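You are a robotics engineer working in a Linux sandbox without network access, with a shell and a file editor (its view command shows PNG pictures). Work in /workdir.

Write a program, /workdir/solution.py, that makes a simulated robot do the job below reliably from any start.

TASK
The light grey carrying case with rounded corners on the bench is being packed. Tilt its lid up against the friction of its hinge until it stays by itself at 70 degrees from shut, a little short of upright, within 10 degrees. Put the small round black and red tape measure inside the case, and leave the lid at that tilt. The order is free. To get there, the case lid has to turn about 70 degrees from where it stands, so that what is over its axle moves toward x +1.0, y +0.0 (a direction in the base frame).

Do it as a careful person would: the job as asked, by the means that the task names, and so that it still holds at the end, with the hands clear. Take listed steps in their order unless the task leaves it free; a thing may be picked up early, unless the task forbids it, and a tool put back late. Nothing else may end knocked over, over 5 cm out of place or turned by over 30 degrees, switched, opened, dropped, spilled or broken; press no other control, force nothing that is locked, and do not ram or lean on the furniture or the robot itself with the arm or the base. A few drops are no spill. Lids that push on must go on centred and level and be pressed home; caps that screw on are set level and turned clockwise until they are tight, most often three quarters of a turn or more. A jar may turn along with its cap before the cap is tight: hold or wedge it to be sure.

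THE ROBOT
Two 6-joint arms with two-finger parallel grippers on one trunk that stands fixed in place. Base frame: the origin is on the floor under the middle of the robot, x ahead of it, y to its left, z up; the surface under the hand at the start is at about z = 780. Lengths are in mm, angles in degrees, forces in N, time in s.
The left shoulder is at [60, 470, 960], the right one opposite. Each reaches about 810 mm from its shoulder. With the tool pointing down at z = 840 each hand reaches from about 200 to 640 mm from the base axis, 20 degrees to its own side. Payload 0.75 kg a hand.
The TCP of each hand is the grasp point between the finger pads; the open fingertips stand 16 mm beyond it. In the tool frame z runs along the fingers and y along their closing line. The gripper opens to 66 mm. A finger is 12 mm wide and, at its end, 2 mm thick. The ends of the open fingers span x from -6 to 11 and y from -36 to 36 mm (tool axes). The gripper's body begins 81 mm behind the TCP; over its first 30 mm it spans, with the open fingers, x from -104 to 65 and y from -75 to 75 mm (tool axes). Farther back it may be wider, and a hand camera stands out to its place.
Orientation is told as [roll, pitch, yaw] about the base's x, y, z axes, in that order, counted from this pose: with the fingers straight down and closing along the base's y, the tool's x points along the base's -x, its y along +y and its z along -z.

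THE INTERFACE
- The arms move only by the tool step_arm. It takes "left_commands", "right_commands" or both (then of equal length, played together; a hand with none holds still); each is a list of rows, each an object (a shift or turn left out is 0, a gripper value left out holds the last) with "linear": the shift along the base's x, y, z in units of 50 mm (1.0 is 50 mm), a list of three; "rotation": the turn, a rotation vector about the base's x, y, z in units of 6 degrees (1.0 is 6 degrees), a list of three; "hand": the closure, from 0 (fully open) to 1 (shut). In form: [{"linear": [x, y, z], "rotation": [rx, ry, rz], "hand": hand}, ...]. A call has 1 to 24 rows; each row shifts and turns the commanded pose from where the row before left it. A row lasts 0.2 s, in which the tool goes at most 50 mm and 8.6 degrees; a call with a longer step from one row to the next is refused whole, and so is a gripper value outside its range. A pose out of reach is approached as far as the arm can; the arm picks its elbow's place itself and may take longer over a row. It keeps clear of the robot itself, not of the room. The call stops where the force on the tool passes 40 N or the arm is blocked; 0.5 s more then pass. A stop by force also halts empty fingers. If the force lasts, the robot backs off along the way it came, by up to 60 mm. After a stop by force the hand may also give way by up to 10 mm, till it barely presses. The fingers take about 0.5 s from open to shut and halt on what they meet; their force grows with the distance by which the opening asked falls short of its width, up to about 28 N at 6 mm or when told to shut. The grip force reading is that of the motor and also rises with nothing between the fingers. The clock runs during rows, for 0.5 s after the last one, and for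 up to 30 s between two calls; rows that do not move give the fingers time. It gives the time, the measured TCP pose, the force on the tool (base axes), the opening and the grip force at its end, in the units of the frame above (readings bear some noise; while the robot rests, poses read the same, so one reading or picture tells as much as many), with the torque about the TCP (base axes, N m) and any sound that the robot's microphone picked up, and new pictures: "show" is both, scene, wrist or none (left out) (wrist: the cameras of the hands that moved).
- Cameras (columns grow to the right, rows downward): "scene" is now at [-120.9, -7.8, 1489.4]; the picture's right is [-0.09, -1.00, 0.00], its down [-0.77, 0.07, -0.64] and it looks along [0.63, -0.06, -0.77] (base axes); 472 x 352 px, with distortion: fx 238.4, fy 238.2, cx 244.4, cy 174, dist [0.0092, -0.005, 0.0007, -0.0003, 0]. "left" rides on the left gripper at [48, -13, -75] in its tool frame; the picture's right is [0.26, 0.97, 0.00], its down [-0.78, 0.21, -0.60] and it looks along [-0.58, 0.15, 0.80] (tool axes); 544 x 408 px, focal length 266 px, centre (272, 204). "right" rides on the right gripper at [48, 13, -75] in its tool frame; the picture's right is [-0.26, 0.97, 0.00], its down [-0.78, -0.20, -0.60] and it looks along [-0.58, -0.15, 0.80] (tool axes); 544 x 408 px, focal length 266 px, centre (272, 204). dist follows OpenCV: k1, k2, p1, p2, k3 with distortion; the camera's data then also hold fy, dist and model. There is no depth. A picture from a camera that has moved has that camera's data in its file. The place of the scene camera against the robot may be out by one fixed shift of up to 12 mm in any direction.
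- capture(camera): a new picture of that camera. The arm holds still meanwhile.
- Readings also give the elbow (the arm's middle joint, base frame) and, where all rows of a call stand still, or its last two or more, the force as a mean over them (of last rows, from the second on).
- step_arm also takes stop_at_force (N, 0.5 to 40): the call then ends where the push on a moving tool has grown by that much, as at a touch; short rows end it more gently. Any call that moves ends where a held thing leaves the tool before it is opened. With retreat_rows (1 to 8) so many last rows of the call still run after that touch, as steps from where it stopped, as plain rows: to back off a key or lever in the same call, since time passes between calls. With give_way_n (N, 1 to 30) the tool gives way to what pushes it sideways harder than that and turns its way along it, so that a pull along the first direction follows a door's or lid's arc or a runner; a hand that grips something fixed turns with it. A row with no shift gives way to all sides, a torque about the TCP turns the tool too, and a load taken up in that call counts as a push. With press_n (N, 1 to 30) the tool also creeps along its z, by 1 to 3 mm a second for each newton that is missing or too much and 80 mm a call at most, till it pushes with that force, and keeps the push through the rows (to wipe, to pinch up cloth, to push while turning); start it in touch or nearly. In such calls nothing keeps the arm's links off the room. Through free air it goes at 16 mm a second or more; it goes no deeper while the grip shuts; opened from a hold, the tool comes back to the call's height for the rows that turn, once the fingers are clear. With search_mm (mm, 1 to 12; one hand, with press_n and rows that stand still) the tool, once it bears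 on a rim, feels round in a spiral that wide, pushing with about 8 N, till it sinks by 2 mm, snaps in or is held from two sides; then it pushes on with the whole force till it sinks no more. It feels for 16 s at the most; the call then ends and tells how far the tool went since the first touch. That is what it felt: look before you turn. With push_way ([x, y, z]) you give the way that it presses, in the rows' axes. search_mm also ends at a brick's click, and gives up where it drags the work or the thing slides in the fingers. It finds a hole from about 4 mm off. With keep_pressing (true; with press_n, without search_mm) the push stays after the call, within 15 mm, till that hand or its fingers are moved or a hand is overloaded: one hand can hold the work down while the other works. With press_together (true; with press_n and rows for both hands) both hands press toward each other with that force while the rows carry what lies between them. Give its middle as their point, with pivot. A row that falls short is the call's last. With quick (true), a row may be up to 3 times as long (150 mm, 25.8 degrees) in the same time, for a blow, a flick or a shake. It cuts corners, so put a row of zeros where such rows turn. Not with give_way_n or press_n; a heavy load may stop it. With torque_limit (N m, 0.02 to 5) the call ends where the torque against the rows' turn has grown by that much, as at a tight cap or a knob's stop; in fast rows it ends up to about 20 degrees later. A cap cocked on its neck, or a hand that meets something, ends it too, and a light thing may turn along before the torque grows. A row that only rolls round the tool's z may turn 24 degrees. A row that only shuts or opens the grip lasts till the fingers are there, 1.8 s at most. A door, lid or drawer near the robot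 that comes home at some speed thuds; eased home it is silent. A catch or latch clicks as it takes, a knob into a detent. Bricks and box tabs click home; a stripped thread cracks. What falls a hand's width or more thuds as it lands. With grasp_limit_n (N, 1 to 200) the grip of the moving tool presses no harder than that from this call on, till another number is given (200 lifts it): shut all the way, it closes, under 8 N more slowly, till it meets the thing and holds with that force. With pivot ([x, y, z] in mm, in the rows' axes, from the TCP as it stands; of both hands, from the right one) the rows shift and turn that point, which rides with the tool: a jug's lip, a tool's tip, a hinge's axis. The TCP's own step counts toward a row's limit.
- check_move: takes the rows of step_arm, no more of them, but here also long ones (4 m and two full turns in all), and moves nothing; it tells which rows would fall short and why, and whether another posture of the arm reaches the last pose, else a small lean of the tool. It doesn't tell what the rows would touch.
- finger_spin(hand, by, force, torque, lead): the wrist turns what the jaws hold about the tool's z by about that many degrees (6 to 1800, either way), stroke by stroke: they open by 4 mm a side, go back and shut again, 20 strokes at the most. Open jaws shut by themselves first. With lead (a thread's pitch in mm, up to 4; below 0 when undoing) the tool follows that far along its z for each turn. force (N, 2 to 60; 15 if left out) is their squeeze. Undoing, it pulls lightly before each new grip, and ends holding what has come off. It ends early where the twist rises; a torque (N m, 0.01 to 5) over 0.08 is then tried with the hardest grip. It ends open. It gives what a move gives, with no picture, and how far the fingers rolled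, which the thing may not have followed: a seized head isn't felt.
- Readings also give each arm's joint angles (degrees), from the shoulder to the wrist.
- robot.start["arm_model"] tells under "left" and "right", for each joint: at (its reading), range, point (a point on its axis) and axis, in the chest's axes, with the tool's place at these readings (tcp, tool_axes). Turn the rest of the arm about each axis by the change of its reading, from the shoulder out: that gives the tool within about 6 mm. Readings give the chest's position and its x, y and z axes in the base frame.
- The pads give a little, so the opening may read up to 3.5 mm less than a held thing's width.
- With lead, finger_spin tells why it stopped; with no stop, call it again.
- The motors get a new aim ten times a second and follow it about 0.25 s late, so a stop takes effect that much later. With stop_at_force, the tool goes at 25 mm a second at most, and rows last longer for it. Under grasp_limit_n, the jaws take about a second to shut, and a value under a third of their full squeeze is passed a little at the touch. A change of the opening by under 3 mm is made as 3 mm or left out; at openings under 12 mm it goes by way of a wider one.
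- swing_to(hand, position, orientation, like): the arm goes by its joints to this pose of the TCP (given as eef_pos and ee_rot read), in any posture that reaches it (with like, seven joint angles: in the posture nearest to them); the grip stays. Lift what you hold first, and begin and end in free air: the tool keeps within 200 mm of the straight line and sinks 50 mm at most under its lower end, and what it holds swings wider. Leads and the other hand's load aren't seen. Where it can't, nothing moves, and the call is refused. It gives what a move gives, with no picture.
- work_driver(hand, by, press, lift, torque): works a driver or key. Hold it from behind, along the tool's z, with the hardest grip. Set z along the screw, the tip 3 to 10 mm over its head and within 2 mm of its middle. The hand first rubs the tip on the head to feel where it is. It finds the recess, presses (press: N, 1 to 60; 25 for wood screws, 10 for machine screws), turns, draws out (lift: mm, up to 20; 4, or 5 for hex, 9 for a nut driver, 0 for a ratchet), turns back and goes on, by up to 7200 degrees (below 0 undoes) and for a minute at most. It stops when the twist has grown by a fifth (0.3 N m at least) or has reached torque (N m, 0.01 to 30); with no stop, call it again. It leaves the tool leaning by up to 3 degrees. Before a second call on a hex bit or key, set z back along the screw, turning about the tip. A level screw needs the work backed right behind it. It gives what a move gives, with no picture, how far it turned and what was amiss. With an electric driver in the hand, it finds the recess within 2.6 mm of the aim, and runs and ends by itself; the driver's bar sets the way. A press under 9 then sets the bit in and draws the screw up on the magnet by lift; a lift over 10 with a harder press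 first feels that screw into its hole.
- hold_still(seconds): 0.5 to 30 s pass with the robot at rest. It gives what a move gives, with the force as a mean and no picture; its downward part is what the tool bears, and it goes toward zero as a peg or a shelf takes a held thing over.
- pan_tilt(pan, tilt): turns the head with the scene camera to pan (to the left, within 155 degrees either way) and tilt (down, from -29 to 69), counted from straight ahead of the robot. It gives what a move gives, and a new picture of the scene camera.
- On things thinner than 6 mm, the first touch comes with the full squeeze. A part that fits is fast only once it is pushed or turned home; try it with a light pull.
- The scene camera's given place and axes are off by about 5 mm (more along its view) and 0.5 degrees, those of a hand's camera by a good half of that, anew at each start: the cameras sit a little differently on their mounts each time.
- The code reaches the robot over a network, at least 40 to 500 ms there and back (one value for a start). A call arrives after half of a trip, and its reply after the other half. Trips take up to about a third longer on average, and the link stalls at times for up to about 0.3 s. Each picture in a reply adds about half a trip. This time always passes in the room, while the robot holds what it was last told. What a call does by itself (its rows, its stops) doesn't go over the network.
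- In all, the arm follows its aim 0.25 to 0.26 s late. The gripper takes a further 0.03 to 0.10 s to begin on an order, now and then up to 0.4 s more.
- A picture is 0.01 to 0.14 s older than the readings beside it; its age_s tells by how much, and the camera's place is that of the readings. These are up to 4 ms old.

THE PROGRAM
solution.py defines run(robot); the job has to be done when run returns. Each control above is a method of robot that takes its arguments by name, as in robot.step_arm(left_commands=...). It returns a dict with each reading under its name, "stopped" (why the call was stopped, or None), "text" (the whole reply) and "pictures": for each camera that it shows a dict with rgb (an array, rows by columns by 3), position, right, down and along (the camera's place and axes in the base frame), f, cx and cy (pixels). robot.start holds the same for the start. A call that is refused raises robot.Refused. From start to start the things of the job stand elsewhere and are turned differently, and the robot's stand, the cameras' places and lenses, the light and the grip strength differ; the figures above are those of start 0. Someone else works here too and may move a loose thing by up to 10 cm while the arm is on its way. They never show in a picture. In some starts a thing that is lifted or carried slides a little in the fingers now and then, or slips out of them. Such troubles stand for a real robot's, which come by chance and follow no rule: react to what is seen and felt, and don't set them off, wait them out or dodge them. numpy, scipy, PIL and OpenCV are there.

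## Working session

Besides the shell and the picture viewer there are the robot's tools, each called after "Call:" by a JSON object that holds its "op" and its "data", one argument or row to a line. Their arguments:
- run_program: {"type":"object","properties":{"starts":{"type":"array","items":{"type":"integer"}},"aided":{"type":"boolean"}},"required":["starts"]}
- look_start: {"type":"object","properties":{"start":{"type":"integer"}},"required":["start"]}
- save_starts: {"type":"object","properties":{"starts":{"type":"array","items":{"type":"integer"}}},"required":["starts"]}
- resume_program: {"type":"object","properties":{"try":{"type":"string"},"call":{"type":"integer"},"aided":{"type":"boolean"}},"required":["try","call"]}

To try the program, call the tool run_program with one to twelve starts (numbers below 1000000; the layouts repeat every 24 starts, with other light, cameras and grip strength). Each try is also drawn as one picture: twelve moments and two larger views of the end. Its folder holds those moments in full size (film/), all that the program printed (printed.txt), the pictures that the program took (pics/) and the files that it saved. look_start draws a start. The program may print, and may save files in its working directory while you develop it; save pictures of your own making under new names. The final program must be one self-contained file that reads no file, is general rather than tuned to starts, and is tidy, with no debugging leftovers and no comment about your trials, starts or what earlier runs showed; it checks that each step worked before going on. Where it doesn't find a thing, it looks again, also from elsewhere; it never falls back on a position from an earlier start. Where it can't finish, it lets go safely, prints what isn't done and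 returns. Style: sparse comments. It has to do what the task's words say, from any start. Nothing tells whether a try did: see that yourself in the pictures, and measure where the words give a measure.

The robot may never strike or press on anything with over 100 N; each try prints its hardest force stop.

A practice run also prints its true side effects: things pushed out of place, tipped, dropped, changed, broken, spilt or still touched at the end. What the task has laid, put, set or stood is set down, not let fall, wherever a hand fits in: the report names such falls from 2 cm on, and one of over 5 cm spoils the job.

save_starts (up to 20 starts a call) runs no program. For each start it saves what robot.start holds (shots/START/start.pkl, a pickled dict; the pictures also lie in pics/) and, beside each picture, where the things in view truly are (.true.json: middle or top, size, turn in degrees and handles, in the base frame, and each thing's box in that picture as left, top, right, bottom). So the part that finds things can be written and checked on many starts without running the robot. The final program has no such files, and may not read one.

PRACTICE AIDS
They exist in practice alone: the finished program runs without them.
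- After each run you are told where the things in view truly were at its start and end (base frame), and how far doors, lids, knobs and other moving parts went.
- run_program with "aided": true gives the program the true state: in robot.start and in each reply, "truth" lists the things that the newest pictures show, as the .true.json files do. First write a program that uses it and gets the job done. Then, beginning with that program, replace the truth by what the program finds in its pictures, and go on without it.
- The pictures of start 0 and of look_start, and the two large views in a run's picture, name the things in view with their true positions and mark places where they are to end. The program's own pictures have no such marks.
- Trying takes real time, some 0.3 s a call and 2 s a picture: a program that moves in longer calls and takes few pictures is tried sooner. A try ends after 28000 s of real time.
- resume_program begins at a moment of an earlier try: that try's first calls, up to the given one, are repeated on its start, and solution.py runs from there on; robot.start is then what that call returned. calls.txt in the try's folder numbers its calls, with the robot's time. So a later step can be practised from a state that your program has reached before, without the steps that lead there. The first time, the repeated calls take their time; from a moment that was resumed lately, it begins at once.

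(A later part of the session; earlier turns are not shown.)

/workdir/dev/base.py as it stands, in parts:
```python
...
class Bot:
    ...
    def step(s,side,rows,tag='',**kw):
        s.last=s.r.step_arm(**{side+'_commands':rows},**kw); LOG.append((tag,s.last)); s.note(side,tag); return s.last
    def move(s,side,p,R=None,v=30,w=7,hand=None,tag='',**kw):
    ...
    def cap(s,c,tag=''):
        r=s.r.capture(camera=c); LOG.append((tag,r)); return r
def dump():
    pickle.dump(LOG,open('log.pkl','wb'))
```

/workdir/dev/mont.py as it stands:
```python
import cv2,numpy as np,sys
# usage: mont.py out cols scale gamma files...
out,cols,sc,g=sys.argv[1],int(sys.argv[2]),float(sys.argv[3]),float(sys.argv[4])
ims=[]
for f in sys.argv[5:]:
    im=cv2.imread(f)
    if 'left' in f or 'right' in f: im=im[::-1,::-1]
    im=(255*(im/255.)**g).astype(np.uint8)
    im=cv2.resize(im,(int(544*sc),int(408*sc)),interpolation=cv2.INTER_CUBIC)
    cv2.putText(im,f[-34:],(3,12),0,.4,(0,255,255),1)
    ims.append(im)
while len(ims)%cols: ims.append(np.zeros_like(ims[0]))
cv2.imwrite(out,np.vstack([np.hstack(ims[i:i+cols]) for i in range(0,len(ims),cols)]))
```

View /workdir/dev/v.png

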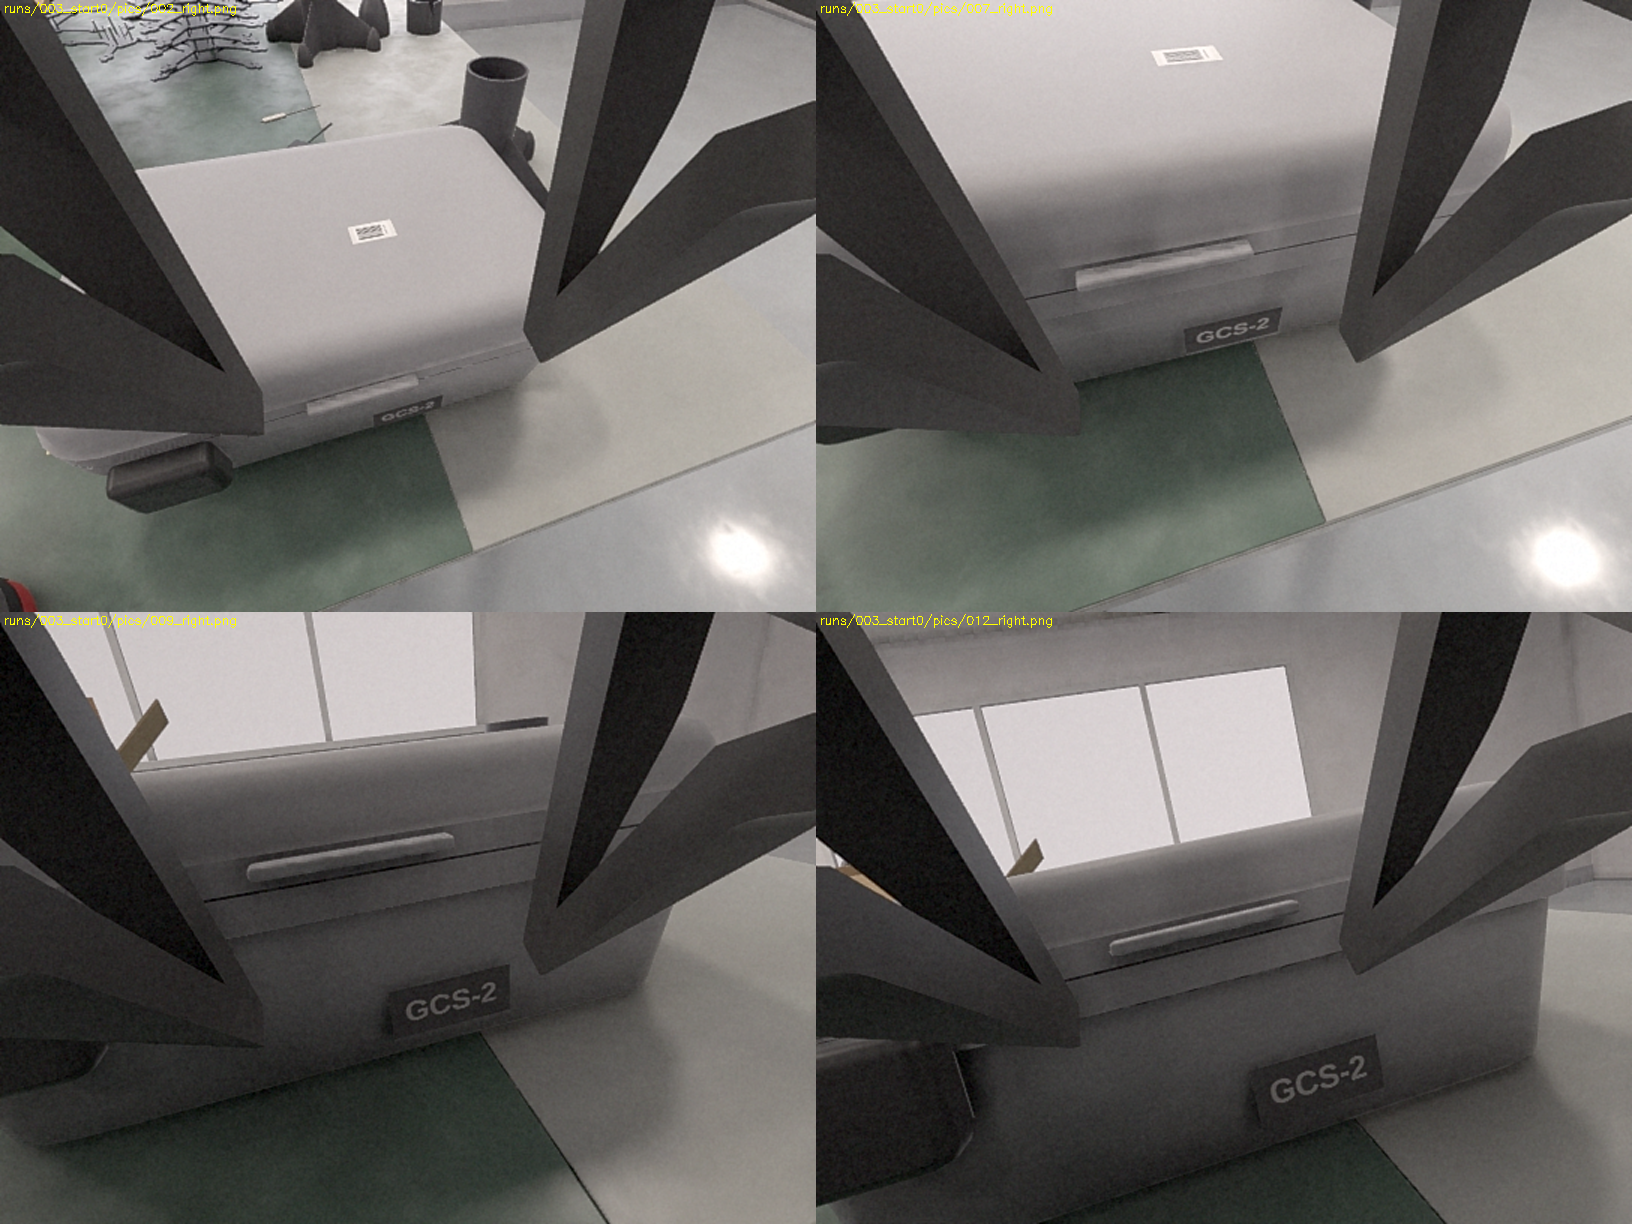

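View /workdir/dev/v2.png

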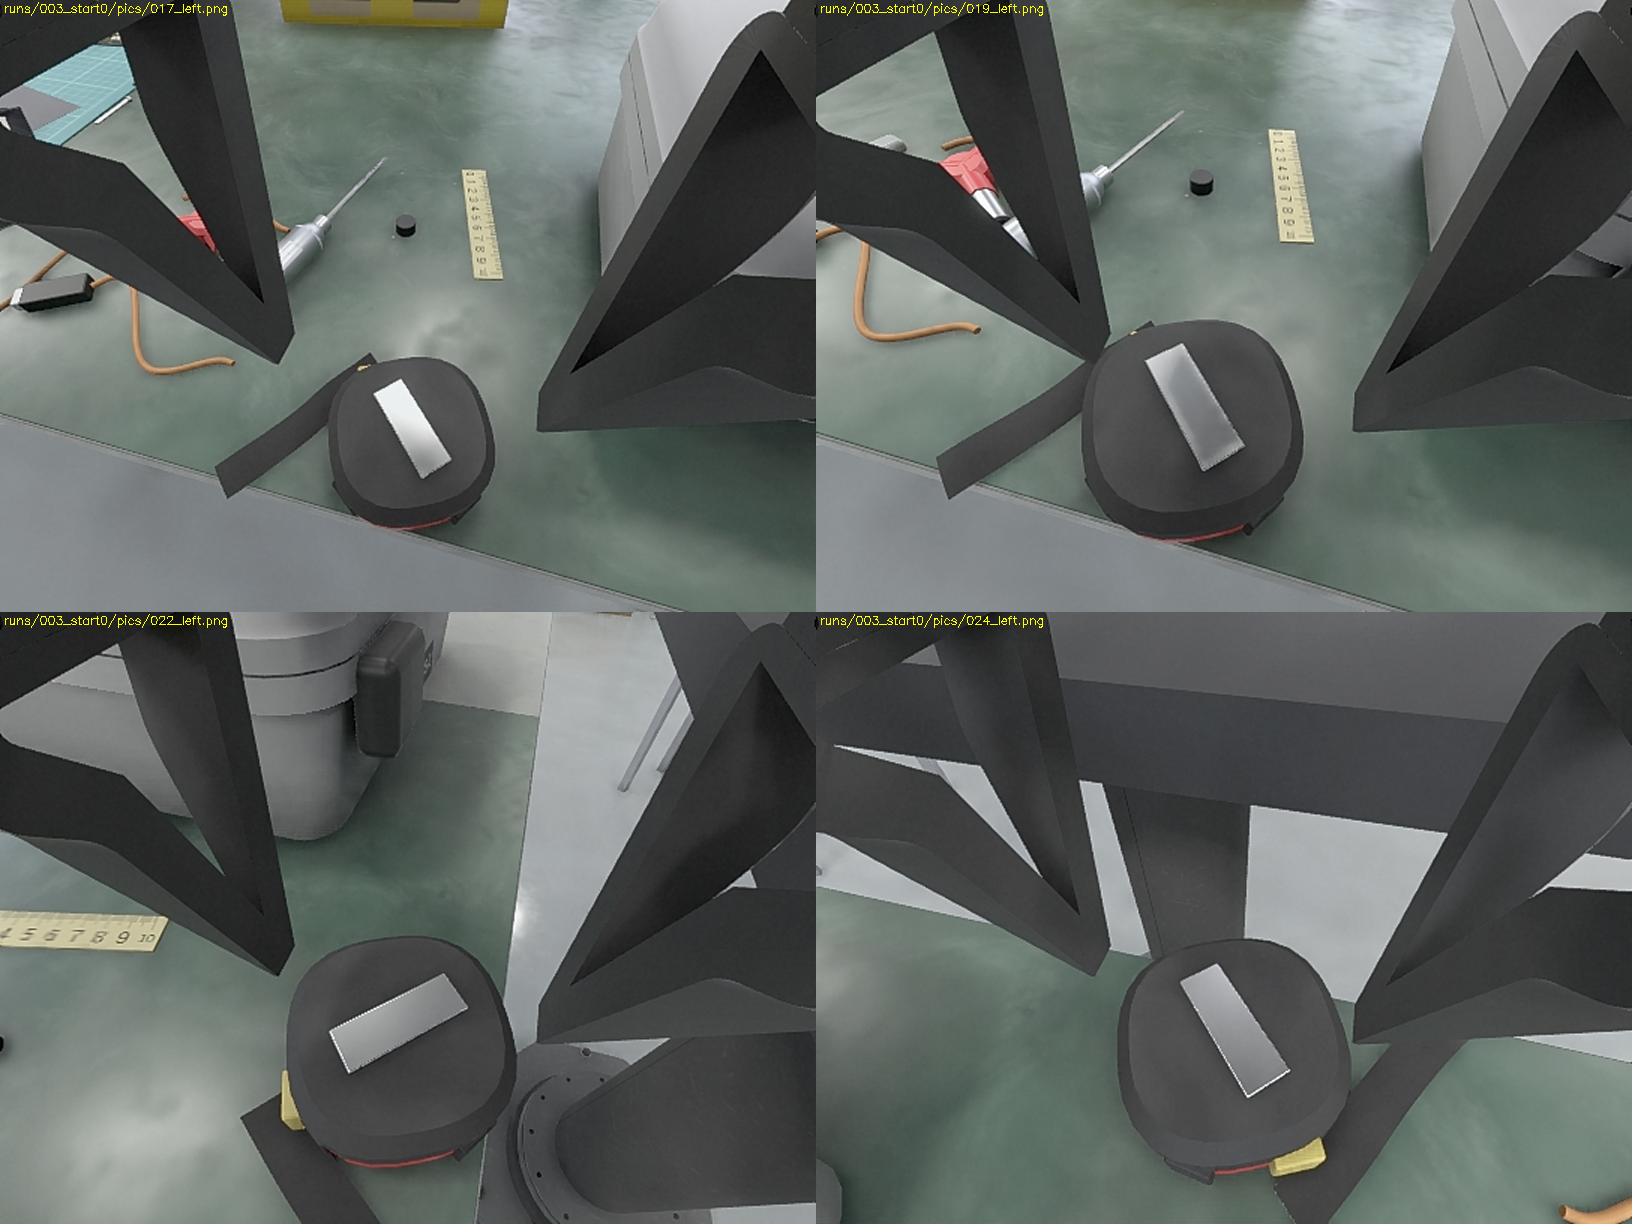

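```bash
cd /workdir; cat > dev/cam.py <<'E'
import numpy as np,cv2,pickle
from scipy.spatial.transform import Rotation as Rot
np.set_printoptions(precision=2,suppress=True,linewidth=200)
R0=np.diag([-1.,1,-1])
def rpy(r): return Rot.from_euler('xyz',r,degrees=True).as_matrix()@R0
def torpy(R): return Rot.from_matrix(R@R0.T).as_euler('xyz',degrees=True)
def camR(p): return np.array([p['right'],p['down'],p['along']],float)
def proj(p,X,R=None,t=None):
    R=camR(p) if R is None else R; t=np.array(p['position']) if t is None else t
    c=(np.atleast_2d(X)-t)@R.T
    return np.c_[c[:,0]/c[:,2]*p['f']+p['cx'],c[:,1]/c[:,2]*p.get('fy',p['f'])+p['cy']]
def pics(run):
    L=pickle.load(open(f'/workdir/runs/{run}/log.pkl','rb'));out=[];last=None
    for tag,r in L:
        if 'left_eef_pos' in r: last=r
        for c,p in r.get('pictures',{}).items(): out.append((c,p,last,r.get('truth'),tag))
    return out
E
cat > dev/t2.py <<'E'
import sys;sys.path.insert(0,'dev')
from cam import *
ims=[]
for c,p,l,tr,tag in pics('003_start0'):
    if c=='scene': continue
    P=np.array(l[c+'_eef_pos']);R=rpy(l[c+'_ee_rot'])
    print(c,R.T@(p['position']-P),(camR(p)@R).round(3).tolist())
    im=cv2.resize(p['rgb'][:,:,::-1],None,fx=1.5,fy=1.5);im=(255*(im/255.)**.7).astype(np.uint8)
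    def line(a,b,col=(0,255,0)):
        X=np.linspace(a,b,50);X=X[(X-p['position'])@p['along']>20]
        if len(X)>1: cv2.polylines(im,[((proj(p,X)+.0)*1.5).astype(np.int32)],False,col,1)
    line([380,-120,875],[380,-60,875]);line([385,-220,868],[385,40,868])
    for y in(-33,33): line(P+R@[-6,y,16],P+R@[6,y,16],(0,0,255))
    a=np.linspace(0,6.3,40)
    for i in range(39): line([337+30*np.cos(a[i]),144+30*np.sin(a[i]),805],[337+30*np.cos(a[i+1]),144+30*np.sin(a[i+1]),805])
    ims.append(im[::-1,::-1])
cv2.imwrite('dev/v.png',np.vstack([np.hstack([ims[2],ims[5]]),np.hstack([ims[7],ims[9]])]))
E
python3 dev/t2.py
```

```text
right [ 49.17  12.37 -74.08] [[-0.255, 0.967, 0.0], [-0.776, -0.204, -0.597], [-0.577, -0.153, 0.802]]
left [ 47.17 -13.18 -75.05] [[0.257, 0.966, 0.0], [-0.776, 0.207, -0.596], [-0.576, 0.153, 0.803]]
right [ 48.66  12.44 -73.17] [[-0.256, 0.967, 0.0], [-0.776, -0.205, -0.597], [-0.577, -0.153, 0.803]]
right [ 48.76  12.3  -73.23] [[-0.256, 0.967, 0.001], [-0.776, -0.205, -0.596], [-0.576, -0.153, 0.803]]
right [ 49.06  11.75 -74.12] [[-0.252, 0.968, -0.0], [-0.775, -0.202, -0.599], [-0.58, -0.151, 0.801]]
right [ 48.64  12.17 -74.67] [[-0.254, 0.967, -0.002], [-0.773, -0.205, -0.6], [-0.581, -0.151, 0.8]]
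right [ 48.65  13.47 -74.85] [[-0.257, 0.966, -0.003], [-0.777, -0.209, -0.595], [-0.575, -0.151, 0.804]]
left [ 46.65 -14.14 -74.13] [[0.256, 0.967, 0.001], [-0.775, 0.206, -0.597], [-0.577, 0.152, 0.802]]
left [ 47.29 -13.6  -74.14] [[0.256, 0.967, 0.003], [-0.775, 0.208, -0.597], [-0.577, 0.151, 0.803]]
left [ 47.67 -11.55 -74.78] [[0.256, 0.967, 0.001], [-0.775, 0.207, -0.597], [-0.577, 0.152, 0.802]]
left [ 49.21 -12.27 -75.17] [[0.255, 0.967, 0.001], [-0.776, 0.205, -0.597], [-0.577, 0.152, 0.802]]
left [ 47.67 -12.12 -75.34] [[0.26, 0.966, 0.0], [-0.775, 0.209, -0.596], [-0.576, 0.155, 0.803]]
```

View /workdir/dev/v.png

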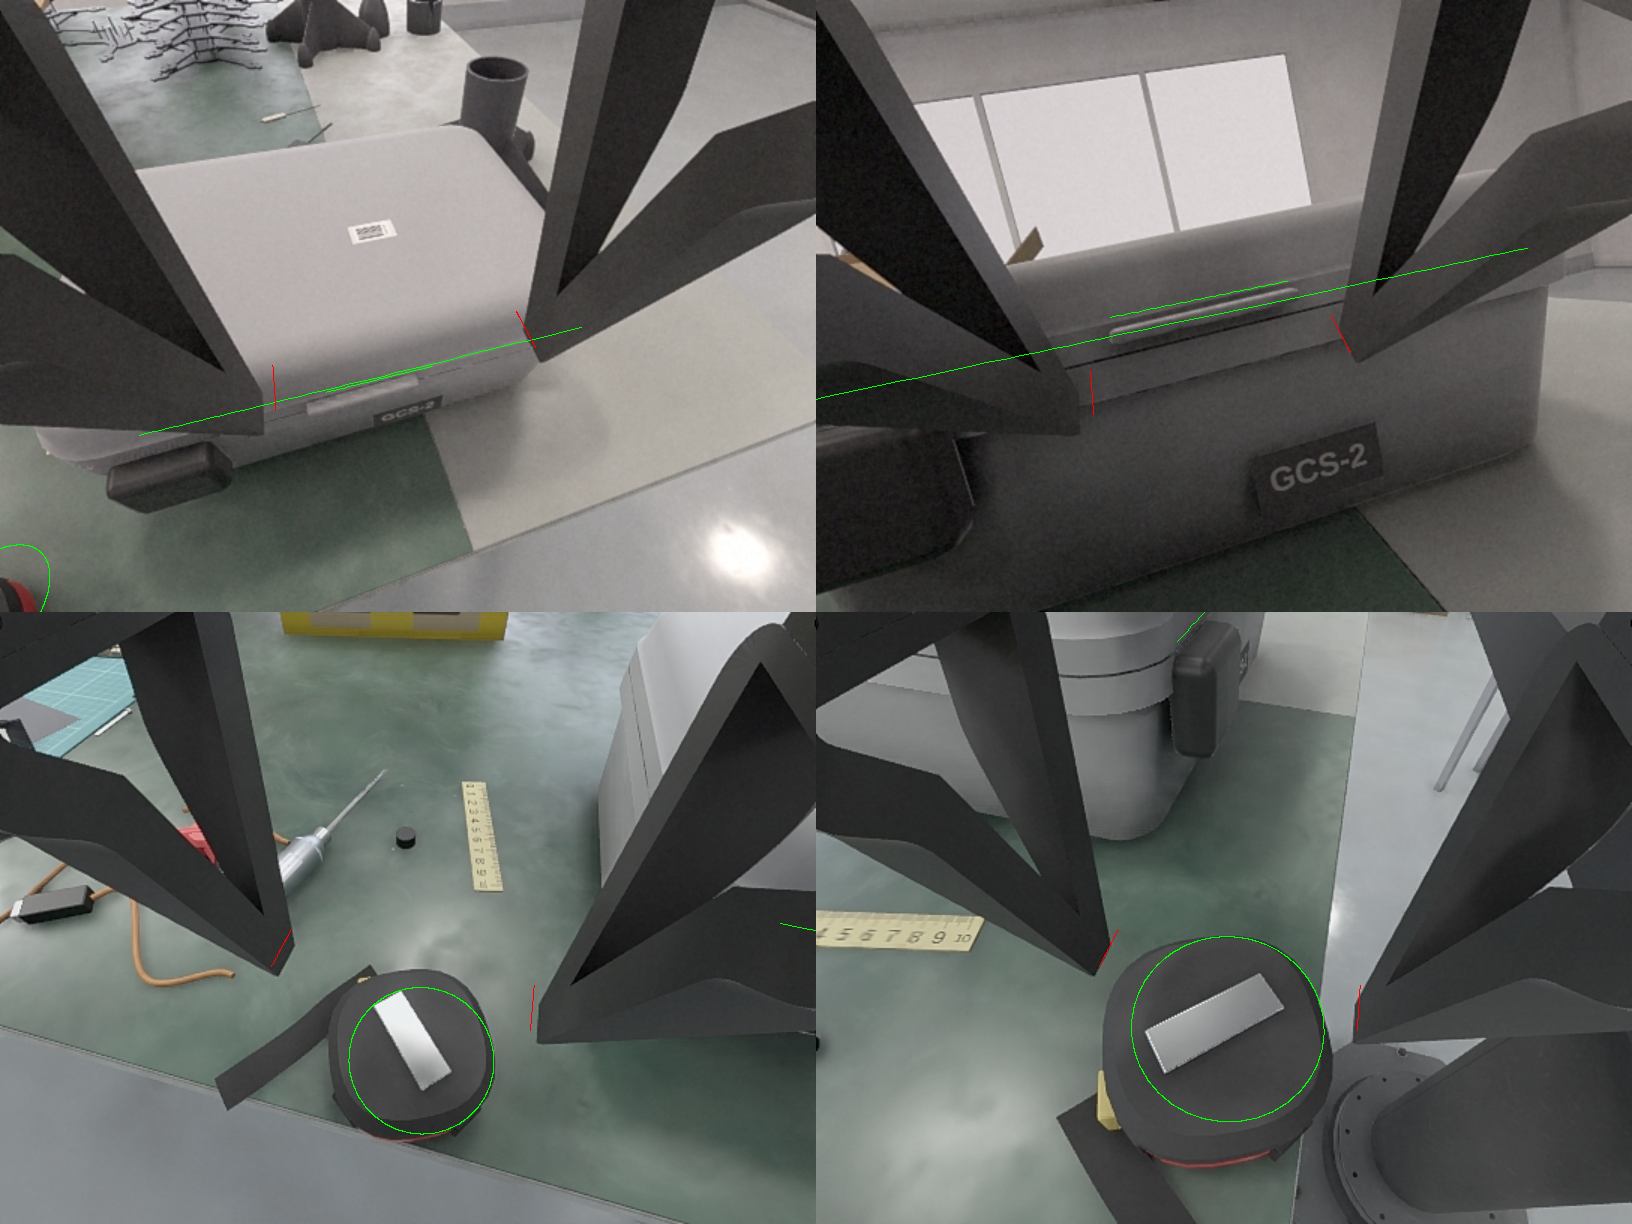

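```bash
cd /workdir; cat >> dev/cam.py <<'E'
def ortho(p,c,z,half,res,R=None,t=None):
    n=int(2*half/res);g=(np.arange(n)-n/2+.5)*res
    X=np.stack(np.broadcast_arrays(c[0]-g[:,None],c[1]-g[None,:],z+0*g[None,:]),-1).reshape(-1,3)
    uv=proj(p,X,R,t).reshape(n,n,2).astype(np.float32)
    return cv2.remap(p['rgb'],uv[...,0],uv[...,1],cv2.INTER_CUBIC)
def gam(im,g=.6): return (255*(im/255.)**g).astype(np.uint8)
E
cat > dev/t3.py <<'E'
import sys;sys.path.insert(0,'dev')
from cam import *
ims=[]
for c,p,l,tr,tag in pics('003_start0')[3:]:
    if c!='left': continue
    print([t for t in tr if 'tape' in t['name']],p['position'])
    im=gam(ortho(p,[337,144],807,55,.2))[:,:,::-1].copy()
    for k in range(0,551,50):
        cv2.line(im,(k-25,0),(k-25,8),(0,255,255));cv2.line(im,(0,k-25),(8,k-25),(0,255,255))
    cv2.circle(im,(275,275),165,(0,255,0))
    ims.append(im)
ims.append(ims[0]*0)
cv2.imwrite('dev/v.png',np.vstack([np.hstack(ims[:3]),np.hstack(ims[3:6])]))
E
python3 dev/t3.py
```

```text
[{'name': 'tape measure', 'centre': [337.0, 144.0, 795.0], 'size': [68.0, 66.0, 31.0], 'yaw': -155.0, 'tilt': 0, 'foot_top_z': [780.0, 811.0]}] [284.9 133.  971.9]
[{'name': 'tape measure', 'centre': [337.0, 144.0, 795.0], 'size': [68.0, 66.0, 31.0], 'yaw': -155.0, 'tilt': 0, 'foot_top_z': [780.0, 811.0]}] [291.5 125.9 926.5]
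[{'name': 'tape measure', 'centre': [337.0, 144.0, 795.0], 'size': [68.0, 66.0, 31.0], 'yaw': -155.0, 'tilt': 0, 'foot_top_z': [780.0, 811.0]}] [326.7 192.2 924.2]
[{'name': 'tape measure', 'centre': [337.0, 144.0, 795.0], 'size': [68.0, 66.0, 31.0], 'yaw': -155.0, 'tilt': 0, 'foot_top_z': [780.0, 811.0]}] [386.5 156.8 922.8]
[{'name': 'tape measure', 'centre': [337.0, 144.0, 795.0], 'size': [68.0, 66.0, 31.0], 'yaw': -155.0, 'tilt': 0, 'foot_top_z': [780.0, 811.0]}] [ 327.7  188.8 1011.5]
```

View /workdir/dev/v.png

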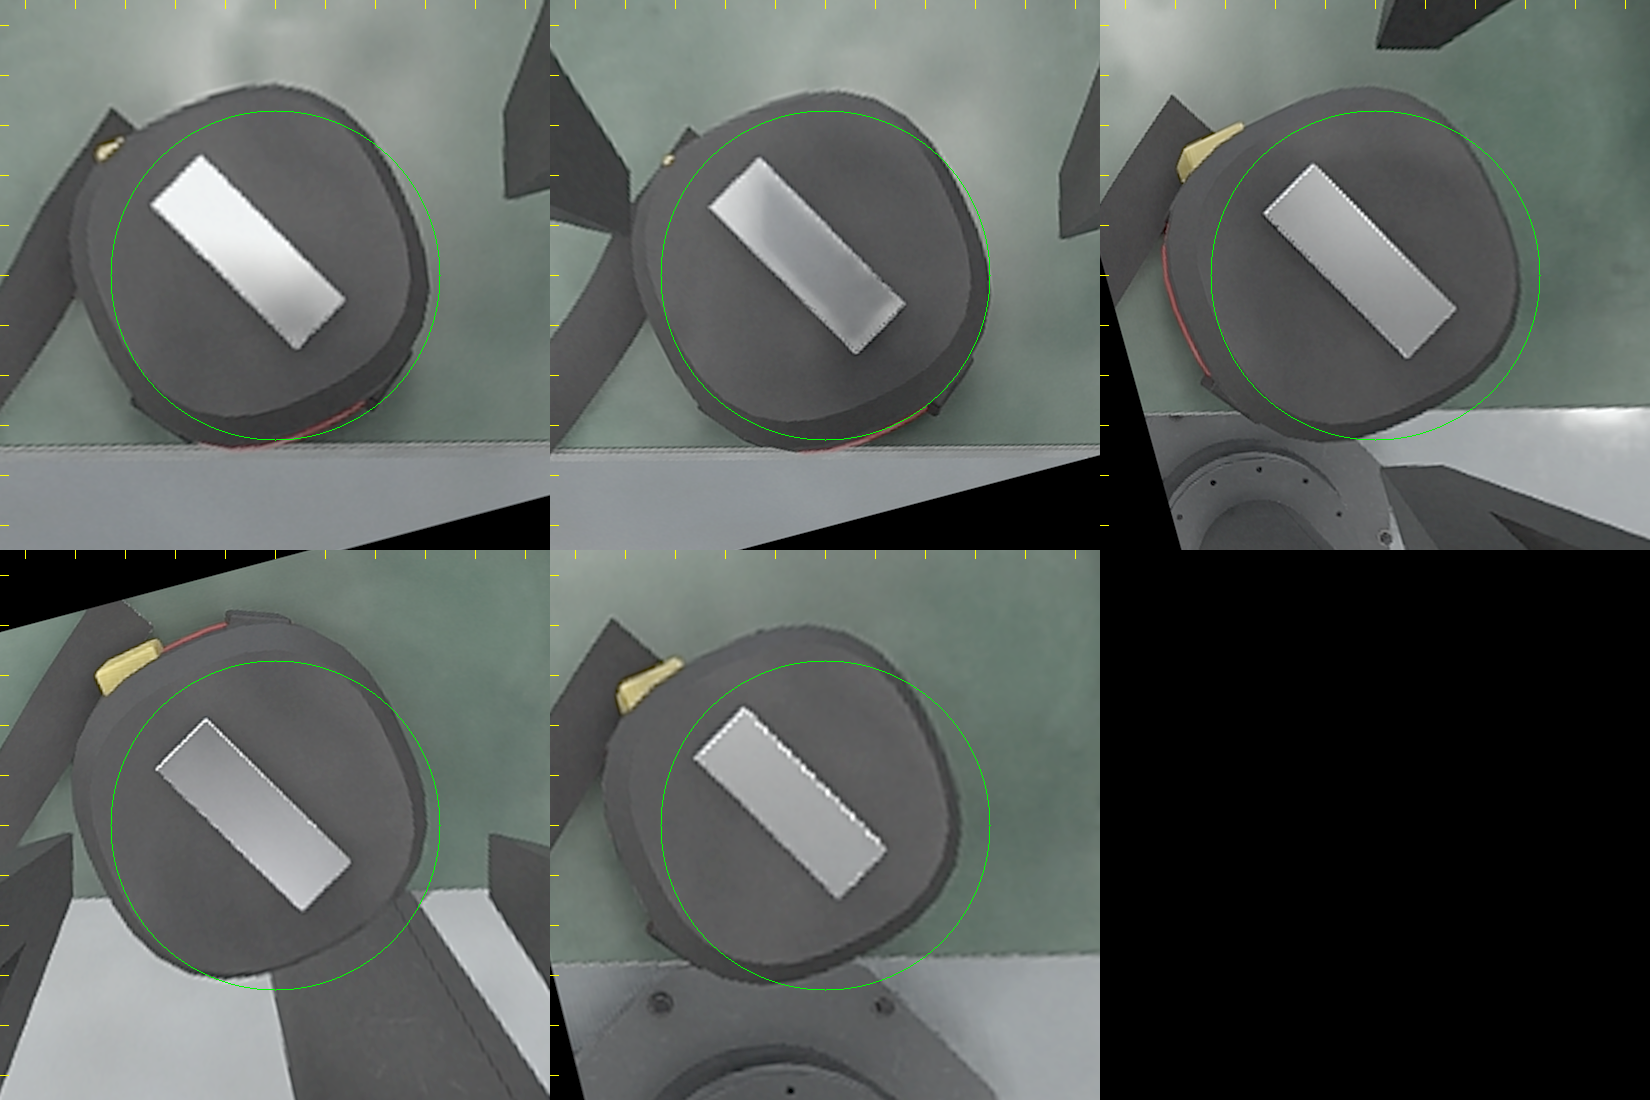

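```bash
cd /workdir; cat > dev/e2.py <<'E'
def run(robot):
    b=Bot(robot)
    try:
        b.move('left',[337,144,900],rpy([0,0,0]))
        for ax in (2,0,1):
            for sg in (1,-1):
                print('axis',ax,sg)
                for i in range(7):
                    v=[0,0,0];v[ax]=sg*3/50
                    b.step('left',[{'linear':v}])
        b.move('left',[300,144,860],rpy([0,-30,0]));b.cap('left')
        b.move('left',[300,144,840],rpy([0,-40,0]));b.cap('left')
        b.move('left',[305,144,840],rpy([0,-55,0]));b.cap('left')
        b.move('left',[315,170,850],rpy([0,-50,-40]));b.cap('left')
        b.move('left',[320,160,835],rpy([0,-50,-40]));b.cap('left')
        b.move('left',[335,170,850],rpy([0,-45,-65]));b.cap('left')
        b.move('left',[335,150,838],rpy([0,-45,-65]));b.cap('left')
        b.move('left',[337,144,880],rpy([0,0,0]))
        b.move('left',[337,144,880],rpy([0,0,25]),hand=1)
        b.step('left',[{'hand':1}]*2);b.cap('left')
        b.step('left',[{'hand':.5}]*3);b.cap('left')
        b.step('left',[{'hand':0}]*3);b.cap('left')
    finally: dump()
E
cat dev/base.py dev/e2.py > solution.py
```

```text
(no output)
```

Call:
{"op": "run_program", "data": {
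  "starts": [0],
  "aided": true
}}

```text
start 0: the program ran to its end; ended at 75 s after 65 calls; force stops 0; side effects: none; picture: runs/004_start0/film.png
truly, at the start (base frame, mm): case lid middle [492.0, -90.0, 894.0], turned to -0.0 degrees (shut 0.0, open 105.0); tape measure middle [337.0, 144.0, 795.0], turned -155.0 degrees; regulator lead middle [370.0, 407.0, 782.0]; receiver module middle [371.0, 368.0, 784.0], turned 120.0 degrees; antistatic bag middle [431.0, 540.0, 786.0], turned 180.0 degrees; antistatic bag middle [460.0, 497.0, 788.0], turned 180.0 degrees; grey carrying case middle [483.0, -90.0, 824.0], turned 0.0 degrees; voltage regulator middle [447.0, 376.0, 784.0], turned 160.0 degrees; receiver lead middle [365.0, 302.0, 782.0]
truly, at the end (base frame, mm): case lid middle [492.0, -90.0, 894.0], turned to -0.0 degrees (shut 0.0, open 105.0); tape measure middle [337.0, 144.0, 795.0], turned -155.0 degrees; battery strap middle [338.0, 196.0, 781.0], its own corners [[381.0, 177.0, 781.0], [306.0, 229.0, 781.0], [296.0, 217.0, 779.0], [371.0, 165.0, 781.0]], 100% lying open; silver hex driver middle [462.0, 234.0, 790.0], turned -14.0 degrees; rubber bung middle [479.0, 182.0, 784.0], turned 180.0 degrees; short ruler middle [504.0, 134.0, 781.0], turned -166.0 degrees; receiver lead middle [365.0, 302.0, 782.0]; three-way socket wrench middle [439.0, 316.0, 788.0], turned 112.0 degrees; servo lead middle [473.0, 303.0, 782.0]; receiver module middle [371.0, 368.0, 784.0], turned 120.0 degrees; grey carrying case middle [483.0, -90.0, 824.0], turned 0.0 degrees; voltage regulator middle [447.0, 376.0, 784.0], turned 160.0 degrees; regulator lead middle [370.0, 407.0, 782.0]; antistatic bag middle [460.0,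 497.0, 788.0], turned 180.0 degrees; long screw middle [558.0, 471.0, 782.0], turned 176.0 degrees; antistatic bag middle [431.0, 540.0, 786.0], turned 180.0 degrees
truly, parts that move: case lid turns from 0 (shut) to 105 (open) degrees: -0 at the start, -0 to -0 on the way, -0 at the end
 0.3, 0.2] F [-5.5, 9.1, -3.7] w 65.9 0.1 q [49.0, 18.2, 0.0, 97.9, -0.4, 64.8, 49.4] None
 t 46.4 left [333.9, 151.8, 898.2] [0.5, 0.0, 0.2] F [-9.3, 11.3, -1.4] w 65.9 0.0 q [49.4, 18.2, 0.0, 97.2, -0.4, 65.1, 49.7] None
 t 47.5 left [333.8, 150.1, 897.6] [0.5, 0.0, 0.2] F [-9.9, 12.8, -1.5] w 65.9 0.1 q [49.6, 18.4, 0.0, 96.9, -0.4, 65.1, 49.9] None
 t 48.6 left [333.9, 147.0, 898.2] [0.5, -0.1, 0.2] F [-9.3, 11.8, -2.0] w 65.9 0.1 q [49.9, 18.8, 0.0, 96.3, -0.4, 65.3, 50.2] None
-> goal [300. 144. 860.] [  0. -30.   0.]
 t 50.4 left [302.3, 144.5, 854.1] [1.2, -29.3, -0.4] F [5.1, -10.3, -3.4] w 65.9 0.0 q [66.3, 15.9, 0.0, 117.0, -41.4, 43.5, 95.9] None
-> goal [300. 144. 840.] [  0. -40.   0.]
 t 52.2 left [300.2, 141.1, 851.2] [-2.3, -40.5, 1.0] F [1.7, -0.3, 5.0] w 65.9 0.2 q [71.2, 17.0, 0.0, 122.0, -62.2, 43.1, 119.5] None
-> goal [305. 144. 840.] [  0. -55.   0.]
 t 54.2 left [304.2, 142.4, 840.1] [0.7, -55.0, -0.8] F [1.9, -2.4, 4.9] w 65.9 0.0 q [76.2, 24.3, 0.0, 123.5, -80.0, 53.8, 139.7] None
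-> goal [315. 170. 850.] [  0. -50. -40.]
 t 56.8 left [312.9, 172.4, 839.4] [0.8, -49.2, -40.2] F [3.8, -9.7, -11.8] w 65.9 0.1 q [56.1, 11.3, 0.0, 143.8, -150.0, 26.1, 163.1] None
-> goal [320. 160. 835.] [  0. -50. -40.]
 t 58.5 left [316.7, 162.4, 841.4] [-0.2, -50.5, -40.5] F [-5.5, 7.8, 7.2] w 65.9 0.1 q [55.9, 12.4, 0.0, 142.5, -153.6, 26.9, 166.0] None
-> goal [335. 170. 850.] [ -0. -45. -65.]
 t 60.2 left [321.9, 165.1, 834.6] [1.7, -47.2, -49.9] F [-3.6, 1.0, -10.0] w 65.9 0.0 q [50.3, 12.6, 0.0, 141.3, -174.6, 21.2, 175.1] None
-> goal [335. 150. 838.] [ -0. -45. -65.]
 t 61.8 left [322.7, 164.5, 835.4] [1.9, -47.3, -50.1] F [-1.5, 2.9, -10.7] w 65.9 0.0 q [50.3, 12.6, 0.0, 141.1, -174.4, 21.0, 174.8] None
-> goal [337. 144. 880.] [0. 0. 0.]
 t 63.9 left [326.5, 162.4, 843.0] [-1.9, -37.0, -37.7] F [2.0, -1.3, -4.1] w 65.9 0.0 q [52.6, 10.2, 0.0, 133.6, -91.7, 7.1, 103.7] None
-> goal [337. 144. 880.] [ 0.  0. 25.]
 t 67.1 left [337.0, 138.8, 891.8] [-0.1, -2.6, 25.0] F [-10.2, 10.7, 0.1] w 0.0 21.8 q [51.2, 20.1, 0.0, 95.5, -2.7, 63.7, 77.4] None
 t 68.4 left [337.2, 138.3, 892.0] [-0.1, -2.4, 25.2] F [-10.3, 10.8, -1.6] w 0.0 21.4 q [51.2, 20.2, 0.0, 95.3, -2.6, 63.9, 77.4] None
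 t 71.4 left [337.6, 138.0, 892.0] [-0.2, -2.5, 25.2] F [3.4, -3.1, 0.9] w 32.9 0.1 q [51.2, 20.2, 0.0, 95.3, -2.6, 63.8, 77.4] None
 t 74.0 left [337.7, 137.9, 891.9] [-0.2, -2.5, 25.2] F [4.6, -4.2, 1.6] w 65.9 0.0 q [51.2, 20.2, 0.0, 95.4, -2.6, 63.6, 77.4] None
```

```bash
cd /workdir; head -52 runs/004_start0/printed.txt; python3 - <<'E'
import pickle
L=pickle.load(open('/workdir/runs/004_start0/log.pkl','rb'))
for t,r in L:
    if r.get('time',0) in (60.2,61.8,63.9): print(r['text'])
E
P=runs/004_start0/pics; ls $P; F=($(ls $P/*left.png)); python3 dev/mont.py dev/v.png 2 1.5 0.7 ${F[@]:1:6};python3 dev/mont.py dev/v2.png 2 1.5 0.7 ${F[@]:8:3}
```

```text
-> goal [337. 144. 900.] [0. 0. 0.]
 t 3.7 left [331.4, 147.3, 898.7] [0.8, 0.3, 0.2] F [-8.9, 11.3, 0.4] w 65.9 0.1 q [50.1, 18.7, 0.0, 96.3, -0.3, 65.9, 50.4] None
axis 2 1
 t 4.8 left [332.5, 145.3, 899.4] [0.6, 0.1, 0.2] F [-8.8, 11.0, -2.1] w 65.9 0.1 q [50.1, 18.9, 0.0, 95.8, -0.3, 65.9, 50.5] None
 t 5.8 left [332.8, 145.0, 901.7] [0.8, 0.2, 0.2] F [-8.3, 8.9, -3.3] w 65.9 0.0 q [50.1, 18.9, 0.0, 95.4, -0.3, 66.5, 50.5] None
 t 7.0 left [332.5, 145.4, 902.7] [1.0, 0.4, 0.2] F [-6.5, 7.3, -4.7] w 65.9 0.2 q [50.1, 18.9, 0.0, 95.2, -0.3, 67.1, 50.5] None
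 t 8.0 left [332.6, 145.0, 904.6] [1.1, 0.5, 0.2] F [-6.3, 7.6, -4.6] w 65.9 0.1 q [50.1, 18.9, 0.0, 94.8, -0.3, 67.5, 50.5] None
 t 9.1 left [332.6, 145.4, 905.7] [1.3, 0.6, 0.2] F [-4.8, 5.7, -6.0] w 65.9 0.1 q [50.1, 18.9, 0.0, 94.5, -0.3, 68.0, 50.5] None
 t 10.2 left [332.1, 145.9, 906.2] [1.5, 0.8, 0.2] F [-3.7, 4.6, -6.9] w 65.9 0.1 q [50.1, 18.9, 0.0, 94.4, -0.3, 68.4, 50.5] None
 t 11.2 left [332.0, 146.0, 907.8] [1.7, 0.9, 0.2] F [-2.9, 3.2, -7.4] w 65.9 0.1 q [50.1, 18.9, 0.0, 94.1, -0.3, 69.0, 50.5] None
axis 2 -1
 t 12.3 left [332.4, 145.7, 908.1] [1.6, 0.8, 0.2] F [1.9, -3.6, -0.5] w 65.9 0.0 q [50.1, 18.9, 0.0, 94.0, -0.3, 68.9, 50.5] None
 t 13.3 left [333.4, 144.7, 908.3] [1.3, 0.6, 0.2] F [4.1, -6.4, 1.7] w 65.9 0.1 q [50.1, 18.8, 0.0, 94.0, -0.3, 68.5, 50.5] None
 t 14.4 left [334.4, 143.1, 908.1] [0.8, 0.2, 0.2] F [5.1, -5.1, 3.7] w 65.9 0.1 q [50.1, 18.8, 0.0, 94.1, -0.3, 67.8, 50.5] None
 t 15.4 left [333.9, 144.0, 905.4] [0.8, 0.2, 0.2] F [4.4, -5.8, 4.3] w 65.9 0.0 q [50.1, 18.8, 0.0, 94.6, -0.3, 67.3, 50.5] None
 t 16.5 left [333.2, 144.6, 903.2] [0.7, 0.2, 0.2] F [3.3, -5.0, 4.5] w 65.9 0.0 q [50.1, 18.8, 0.0, 95.1, -0.3, 66.8, 50.5] None
 t 17.6 left [333.7, 144.5, 901.4] [0.5, 0.0, 0.3] F [2.9, -4.7, 4.7] w 65.9 0.0 q [50.1, 18.8, 0.0, 95.5, -0.3, 66.1, 50.5] None
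 t 18.7 left [334.1, 144.1, 901.1] [0.4, -0.1, 0.3] F [0.4, -0.7, 5.6] w 65.9 0.0 q [50.1, 18.8, 0.0, 95.5, -0.3, 65.9, 50.4] None
axis 0 1
 t 19.8 left [334.5, 144.7, 899.3] [0.6, 0.0, 0.3] F [-7.2, 8.2, 2.1] w 65.9 0.0 q [50.0, 19.1, 0.0, 95.5, -0.4, 65.9, 50.4] None
 t 20.8 left [336.8, 146.0, 898.6] [0.6, 0.0, 0.2] F [-10.6, 11.1, -0.1] w 65.9 0.1 q [49.7, 19.3, 0.0, 95.3, -0.4, 65.9, 50.0] None
 t 21.8 left [340.4, 145.0, 899.0] [0.4, -0.1, 0.2] F [-10.5, 11.6, -1.7] w 65.9 0.0 q [49.4, 19.7, 0.0, 94.7, -0.4, 65.9, 49.7] None
 t 22.9 left [343.4, 145.2, 898.9] [0.5, -0.1, 0.3] F [-11.6, 11.5, -1.7] w 65.9 0.1 q [49.1, 20.0, 0.0, 94.2, -0.4, 66.1, 49.4] None
 t 23.9 left [347.0, 145.4, 899.2] [0.5, -0.1, 0.3] F [-10.2, 10.8, -1.1] w 65.9 0.1 q [48.7, 20.4, 0.0, 93.6, -0.4, 66.4, 49.1] None
 t 25.0 left [349.8, 144.6, 899.2] [0.5, -0.1, 0.3] F [-11.7, 11.8, -1.9] w 65.9 0.1 q [48.5, 20.8, 0.0, 92.8, -0.4, 66.7, 48.8] None
 t 26.1 left [352.8, 145.0, 898.9] [0.5, 0.0, 0.2] F [-11.5, 10.7, -1.2] w 65.9 0.2 q [48.1, 21.1, 0.0, 92.4, -0.4, 66.8, 48.5] None
axis 0 -1
 t 27.1 left [353.2, 145.1, 899.0] [0.5, 0.0, 0.2] F [1.2, -0.2, 1.9] w 65.9 0.0 q [48.1, 21.1, 0.0, 92.4, -0.4, 66.9, 48.4] None
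 t 28.2 left [349.6, 145.6, 896.6] [0.9, 0.3, 0.2] F [5.6, -5.8, 2.4] w 65.9 0.0 q [48.4, 21.1, 0.0, 92.8, -0.4, 66.9, 48.7] None
 t 29.4 left [347.6, 144.9, 895.8] [1.0, 0.3, 0.2] F [6.9, -6.8, 2.6] w 65.9 0.2 q [48.6, 21.1, 0.0, 93.0, -0.4, 66.8, 49.0] None
 t 30.5 left [344.0, 146.4, 892.5] [1.3, 0.7, 0.2] F [9.0, -9.1, 1.0] w 65.9 0.0 q [48.9, 21.1, 0.0, 93.8, -0.4, 66.6, 49.2] None
 t 31.6 left [341.2, 146.4, 890.5] [1.6, 0.8, 0.2] F [10.8, -10.7, -0.5] w 65.9 0.0 q [49.2, 21.1, 0.0, 94.2, -0.4, 66.4, 49.5] None
 t 32.8 left [337.8, 146.7, 888.2] [1.8, 1.0, 0.2] F [11.7, -12.9, -2.2] w 65.9 0.1 q [49.5, 21.1, 0.0, 94.7, -0.4, 66.2, 49.8] None
 t 33.8 left [335.0, 147.3, 886.7] [1.9, 1.1, 0.2] F [12.0, -14.0, -1.5] w 65.9 0.0 q [49.7, 20.9, 0.0, 95.3, -0.4, 65.9, 50.0] None
axis 1 1
 t 34.9 left [333.7, 148.3, 886.2] [1.9, 1.1, 0.2] F [11.4, -15.6, -1.5] w 65.9 0.1 q [49.8, 20.7, 0.0, 95.8, -0.4, 65.7, 50.1] None
 t 35.9 left [333.3, 151.1, 886.2] [1.9, 1.1, 0.3] F [12.3, -14.0, -2.7] w 65.9 0.1 q [49.6, 20.2, 0.0, 96.5, -0.4, 65.5, 49.9] None
 t 36.9 left [333.6, 154.9, 886.6] [1.9, 1.1, 0.3] F [11.3, -14.5, -1.3] w 65.9 0.1 q [49.2, 19.8, 0.0, 97.1, -0.4, 65.3, 49.6] None
 t 38.0 left [332.6, 157.1, 887.6] [1.9, 1.1, 0.3] F [11.3, -13.8, -2.0] w 65.9 0.1 q [49.1, 19.3, 0.0, 97.7, -0.4, 65.2, 49.5] None
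 t 39.0 left [332.0, 160.1, 887.1] [1.9, 1.1, 0.3] F [11.2, -14.7, -2.0] w 65.9 0.1 q [48.9, 18.9, 0.0, 98.5, -0.4, 64.8, 49.3] None
 t 40.1 left [333.0, 163.4, 886.4] [1.9, 1.1, 0.3] F [11.4, -13.7, -1.5] w 65.9 0.0 q [48.5, 18.6, 0.0, 99.0, -0.4, 64.5, 48.9] None
 t 41.1 left [332.6, 166.1, 886.4] [1.8, 1.1, 0.3] F [10.9, -13.8, -1.5] w 65.9 0.0 q [48.3, 18.2, 0.0, 99.6, -0.4, 64.3, 48.7] None
axis 1 -1
 t 42.3 left [332.6, 166.1, 886.6] [1.8, 1.1, 0.3] F [0.3, 0.5, -7.3] w 65.9 0.1 q [48.3, 18.2, 0.0, 99.7, -0.4, 64.3, 48.7] None
 t 43.3 left [334.1, 162.9, 889.9] [1.4, 0.7, 0.2] F [-4.1, 5.7, -5.4] w 65.9 0.0 q [48.4, 18.2, 0.0, 98.9, -0.4, 64.5, 48.8] None
 t 44.4 left [334.0, 159.8, 892.0] [1.2, 0.5, 0.2] F [-4.8, 7.4, -4.7] w 65.9 0.1 q [48.7, 18.2, 0.0, 98.5, -0.4, 64.6, 49.1] None
 t 45.4 left [334.2, 156.4, 894.8] [0.9, 0.3, 0.2] F [-5.5, 9.1, -3.7] w 65.9 0.1 q [49.0, 18.2, 0.0, 97.9, -0.4, 64.8, 49.4] None
 t 46.4 left [333.9, 151.8, 898.2] [0.5, 0.0, 0.2] F [-9.3, 11.3, -1.4] w 65.9 0.0 q [49.4, 18.2, 0.0, 97.2, -0.4, 65.1, 49.7] None
 t 47.5 left [333.8, 150.1, 897.6] [0.5, 0.0, 0.2] F [-9.9, 12.8, -1.5] w 65.9 0.1 q [49.6, 18.4, 0.0, 96.9, -0.4, 65.1, 49.9] None
 t 48.6 left [333.9, 147.0, 898.2] [0.5, -0.1, 0.2] F [-9.3, 11.8, -2.0] w 65.9 0.1 q [49.9, 18.8, 0.0, 96.3, -0.4, 65.3, 50.2] None
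-> goal [300. 144. 860.] [  0. -30.   0.]
 t 50.4 left [302.3, 144.5, 854.1] [1.2, -29.3, -0.4] F [5.1, -10.3, -3.4] w 65.9 0.0 q [66.3, 15.9, 0.0, 117.0, -41.4, 43.5, 95.9] None
time: 60.2
left_eef_pos: [321.9, 165.1, 834.6]
left_ee_rot: [1.7, -47.2, -49.9]
left_contact_force: [-3.6, 1.0, -10.0]
left_wrist_torque: [-0.36, -0.26, 0.14]
left_width: 65.9
left_grip_force: 0.0
left_joint angles: [50.3, 12.6, 0.0, 141.3, -174.6, 21.2, 175.1]
left_elbow: [139.1, 374.9, 1240.1]
left hand out of reach, approached as far as the arm can: row 2 (row 2: joint 4, 6 at its end (1 is at the shoulder); short by 5.0 mm and 4.0 degrees)
right_eef_pos: [294.8, -198.2, 1187.6]
right_ee_rot: [-0.4, 0.5, -0.1]
right_contact_force: [0.3, -0.1, -0.2]
right_wrist_torque: [-0.03, -0.01, 0.0]
right_width: 65.9
right_grip_force: 0.0
right_joint angles: [49.1, 6.7, 0.0, 56.3, 0.2, 117.7, 49.2]
right_elbow: [122.1, -399.2, 1251.0]
left joints allow a turn about the tool's z of: [350.0, 0.0]
chest position: [-0.1, -0.2, 960.0]
chest axes: [[1.0, 0.0, 0.0], [0.0, 1.0, 0.0], [0.0, 0.0, 1.0]]
head pan, tilt: [-5.2, 50.5]
time: 61.8
left_eef_pos: [322.7, 164.5, 835.4]
left_ee_rot: [1.9, -47.3, -50.1]
left_contact_force: [-1.5, 2.9, -10.7]
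left_wrist_torque: [-0.3, -0.29, -0.02]
left_width: 65.9
left_grip_force: 0.0
left_joint angles: [50.3, 12.6, 0.0, 141.1, -174.4, 21.0, 174.8]
left_elbow: [139.1, 374.9, 1240.1]
left hand out of reach, approached as far as the arm can: row 1 (row 1: joint 4, 6 at its end (1 is at the shoulder); short by 6.0 mm and 5.0 degrees)
right_eef_pos: [294.8, -198.2, 1187.6]
right_ee_rot: [-0.4, 0.5, -0.1]
right_contact_force: [1.0, 0.0, 1.4]
right_wrist_torque: [-0.01, -0.01, 0.0]
right_width: 65.9
right_grip_force: 0.2
right_joint angles: [49.1, 6.7, 0.0, 56.3, 0.2, 117.7, 49.2]
right_elbow: [122.1, -399.2, 1251.0]
left joints allow a turn about the tool's z of: [350.0, 0.0]
chest position: [-0.1, -0.2, 960.0]
chest axes: [[1.0, 0.0, 0.0], [0.0, 1.0, 0.0], [0.0, 0.0, 1.0]]
head pan, tilt: [-5.2, 50.5]
time: 63.9
left_eef_pos: [326.5, 162.4, 843.0]
left_ee_rot: [-1.9, -37.0, -37.7]
left_contact_force: [2.0, -1.3, -4.1]
left_wrist_torque: [0.19, -0.3, 0.25]
left_width: 65.9
left_grip_force: 0.0
left_joint angles: [52.6, 10.2, 0.0, 133.6, -91.7, 7.1, 103.7]
left_elbow: [127.9, 380.9, 1244.8]
left hand out of reach, approached as far as the arm can: row 3 (row 3: the arm can't take that pose from this posture; short by 5.0 mm and 5.0 degrees)
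right_eef_pos: [294.8, -198.2, 1187.6]
right_ee_rot: [-0.4, 0.5, -0.1]
right_contact_force: [-0.4, -0.2, -0.3]
right_wrist_torque: [0.0, -0.01, -0.08]
right_width: 65.9
right_grip_force: 0.1
right_joint angles: [49.1, 6.7, 0.0, 56.3, 0.2, 117.7, 49.2]
right_elbow: [122.1, -399.2, 1251.0]
left joints allow a turn about the tool's z of: [280.0, -70.0]
chest position: [-0.1, -0.2, 960.0]
chest axes: [[1.0, 0.0, 0.0], [0.0, 1.0, 0.0], [0.0, 0.0, 1.0]]
head pan, tilt: [-5.2, 50.5]
000_left.json
000_left.png
000_right.json
000_right.png
000_scene.json
000_scene.png
054_left.json
054_left.png
056_left.json
056_left.png
059_left.json
059_left.png
061_left.json
061_left.png
063_left.json
063_left.png
066_left.json
066_left.png
068_left.json
068_left.png
073_left.json
073_left.png
075_left.json
075_left.png
078_left.json
078_left.png
```

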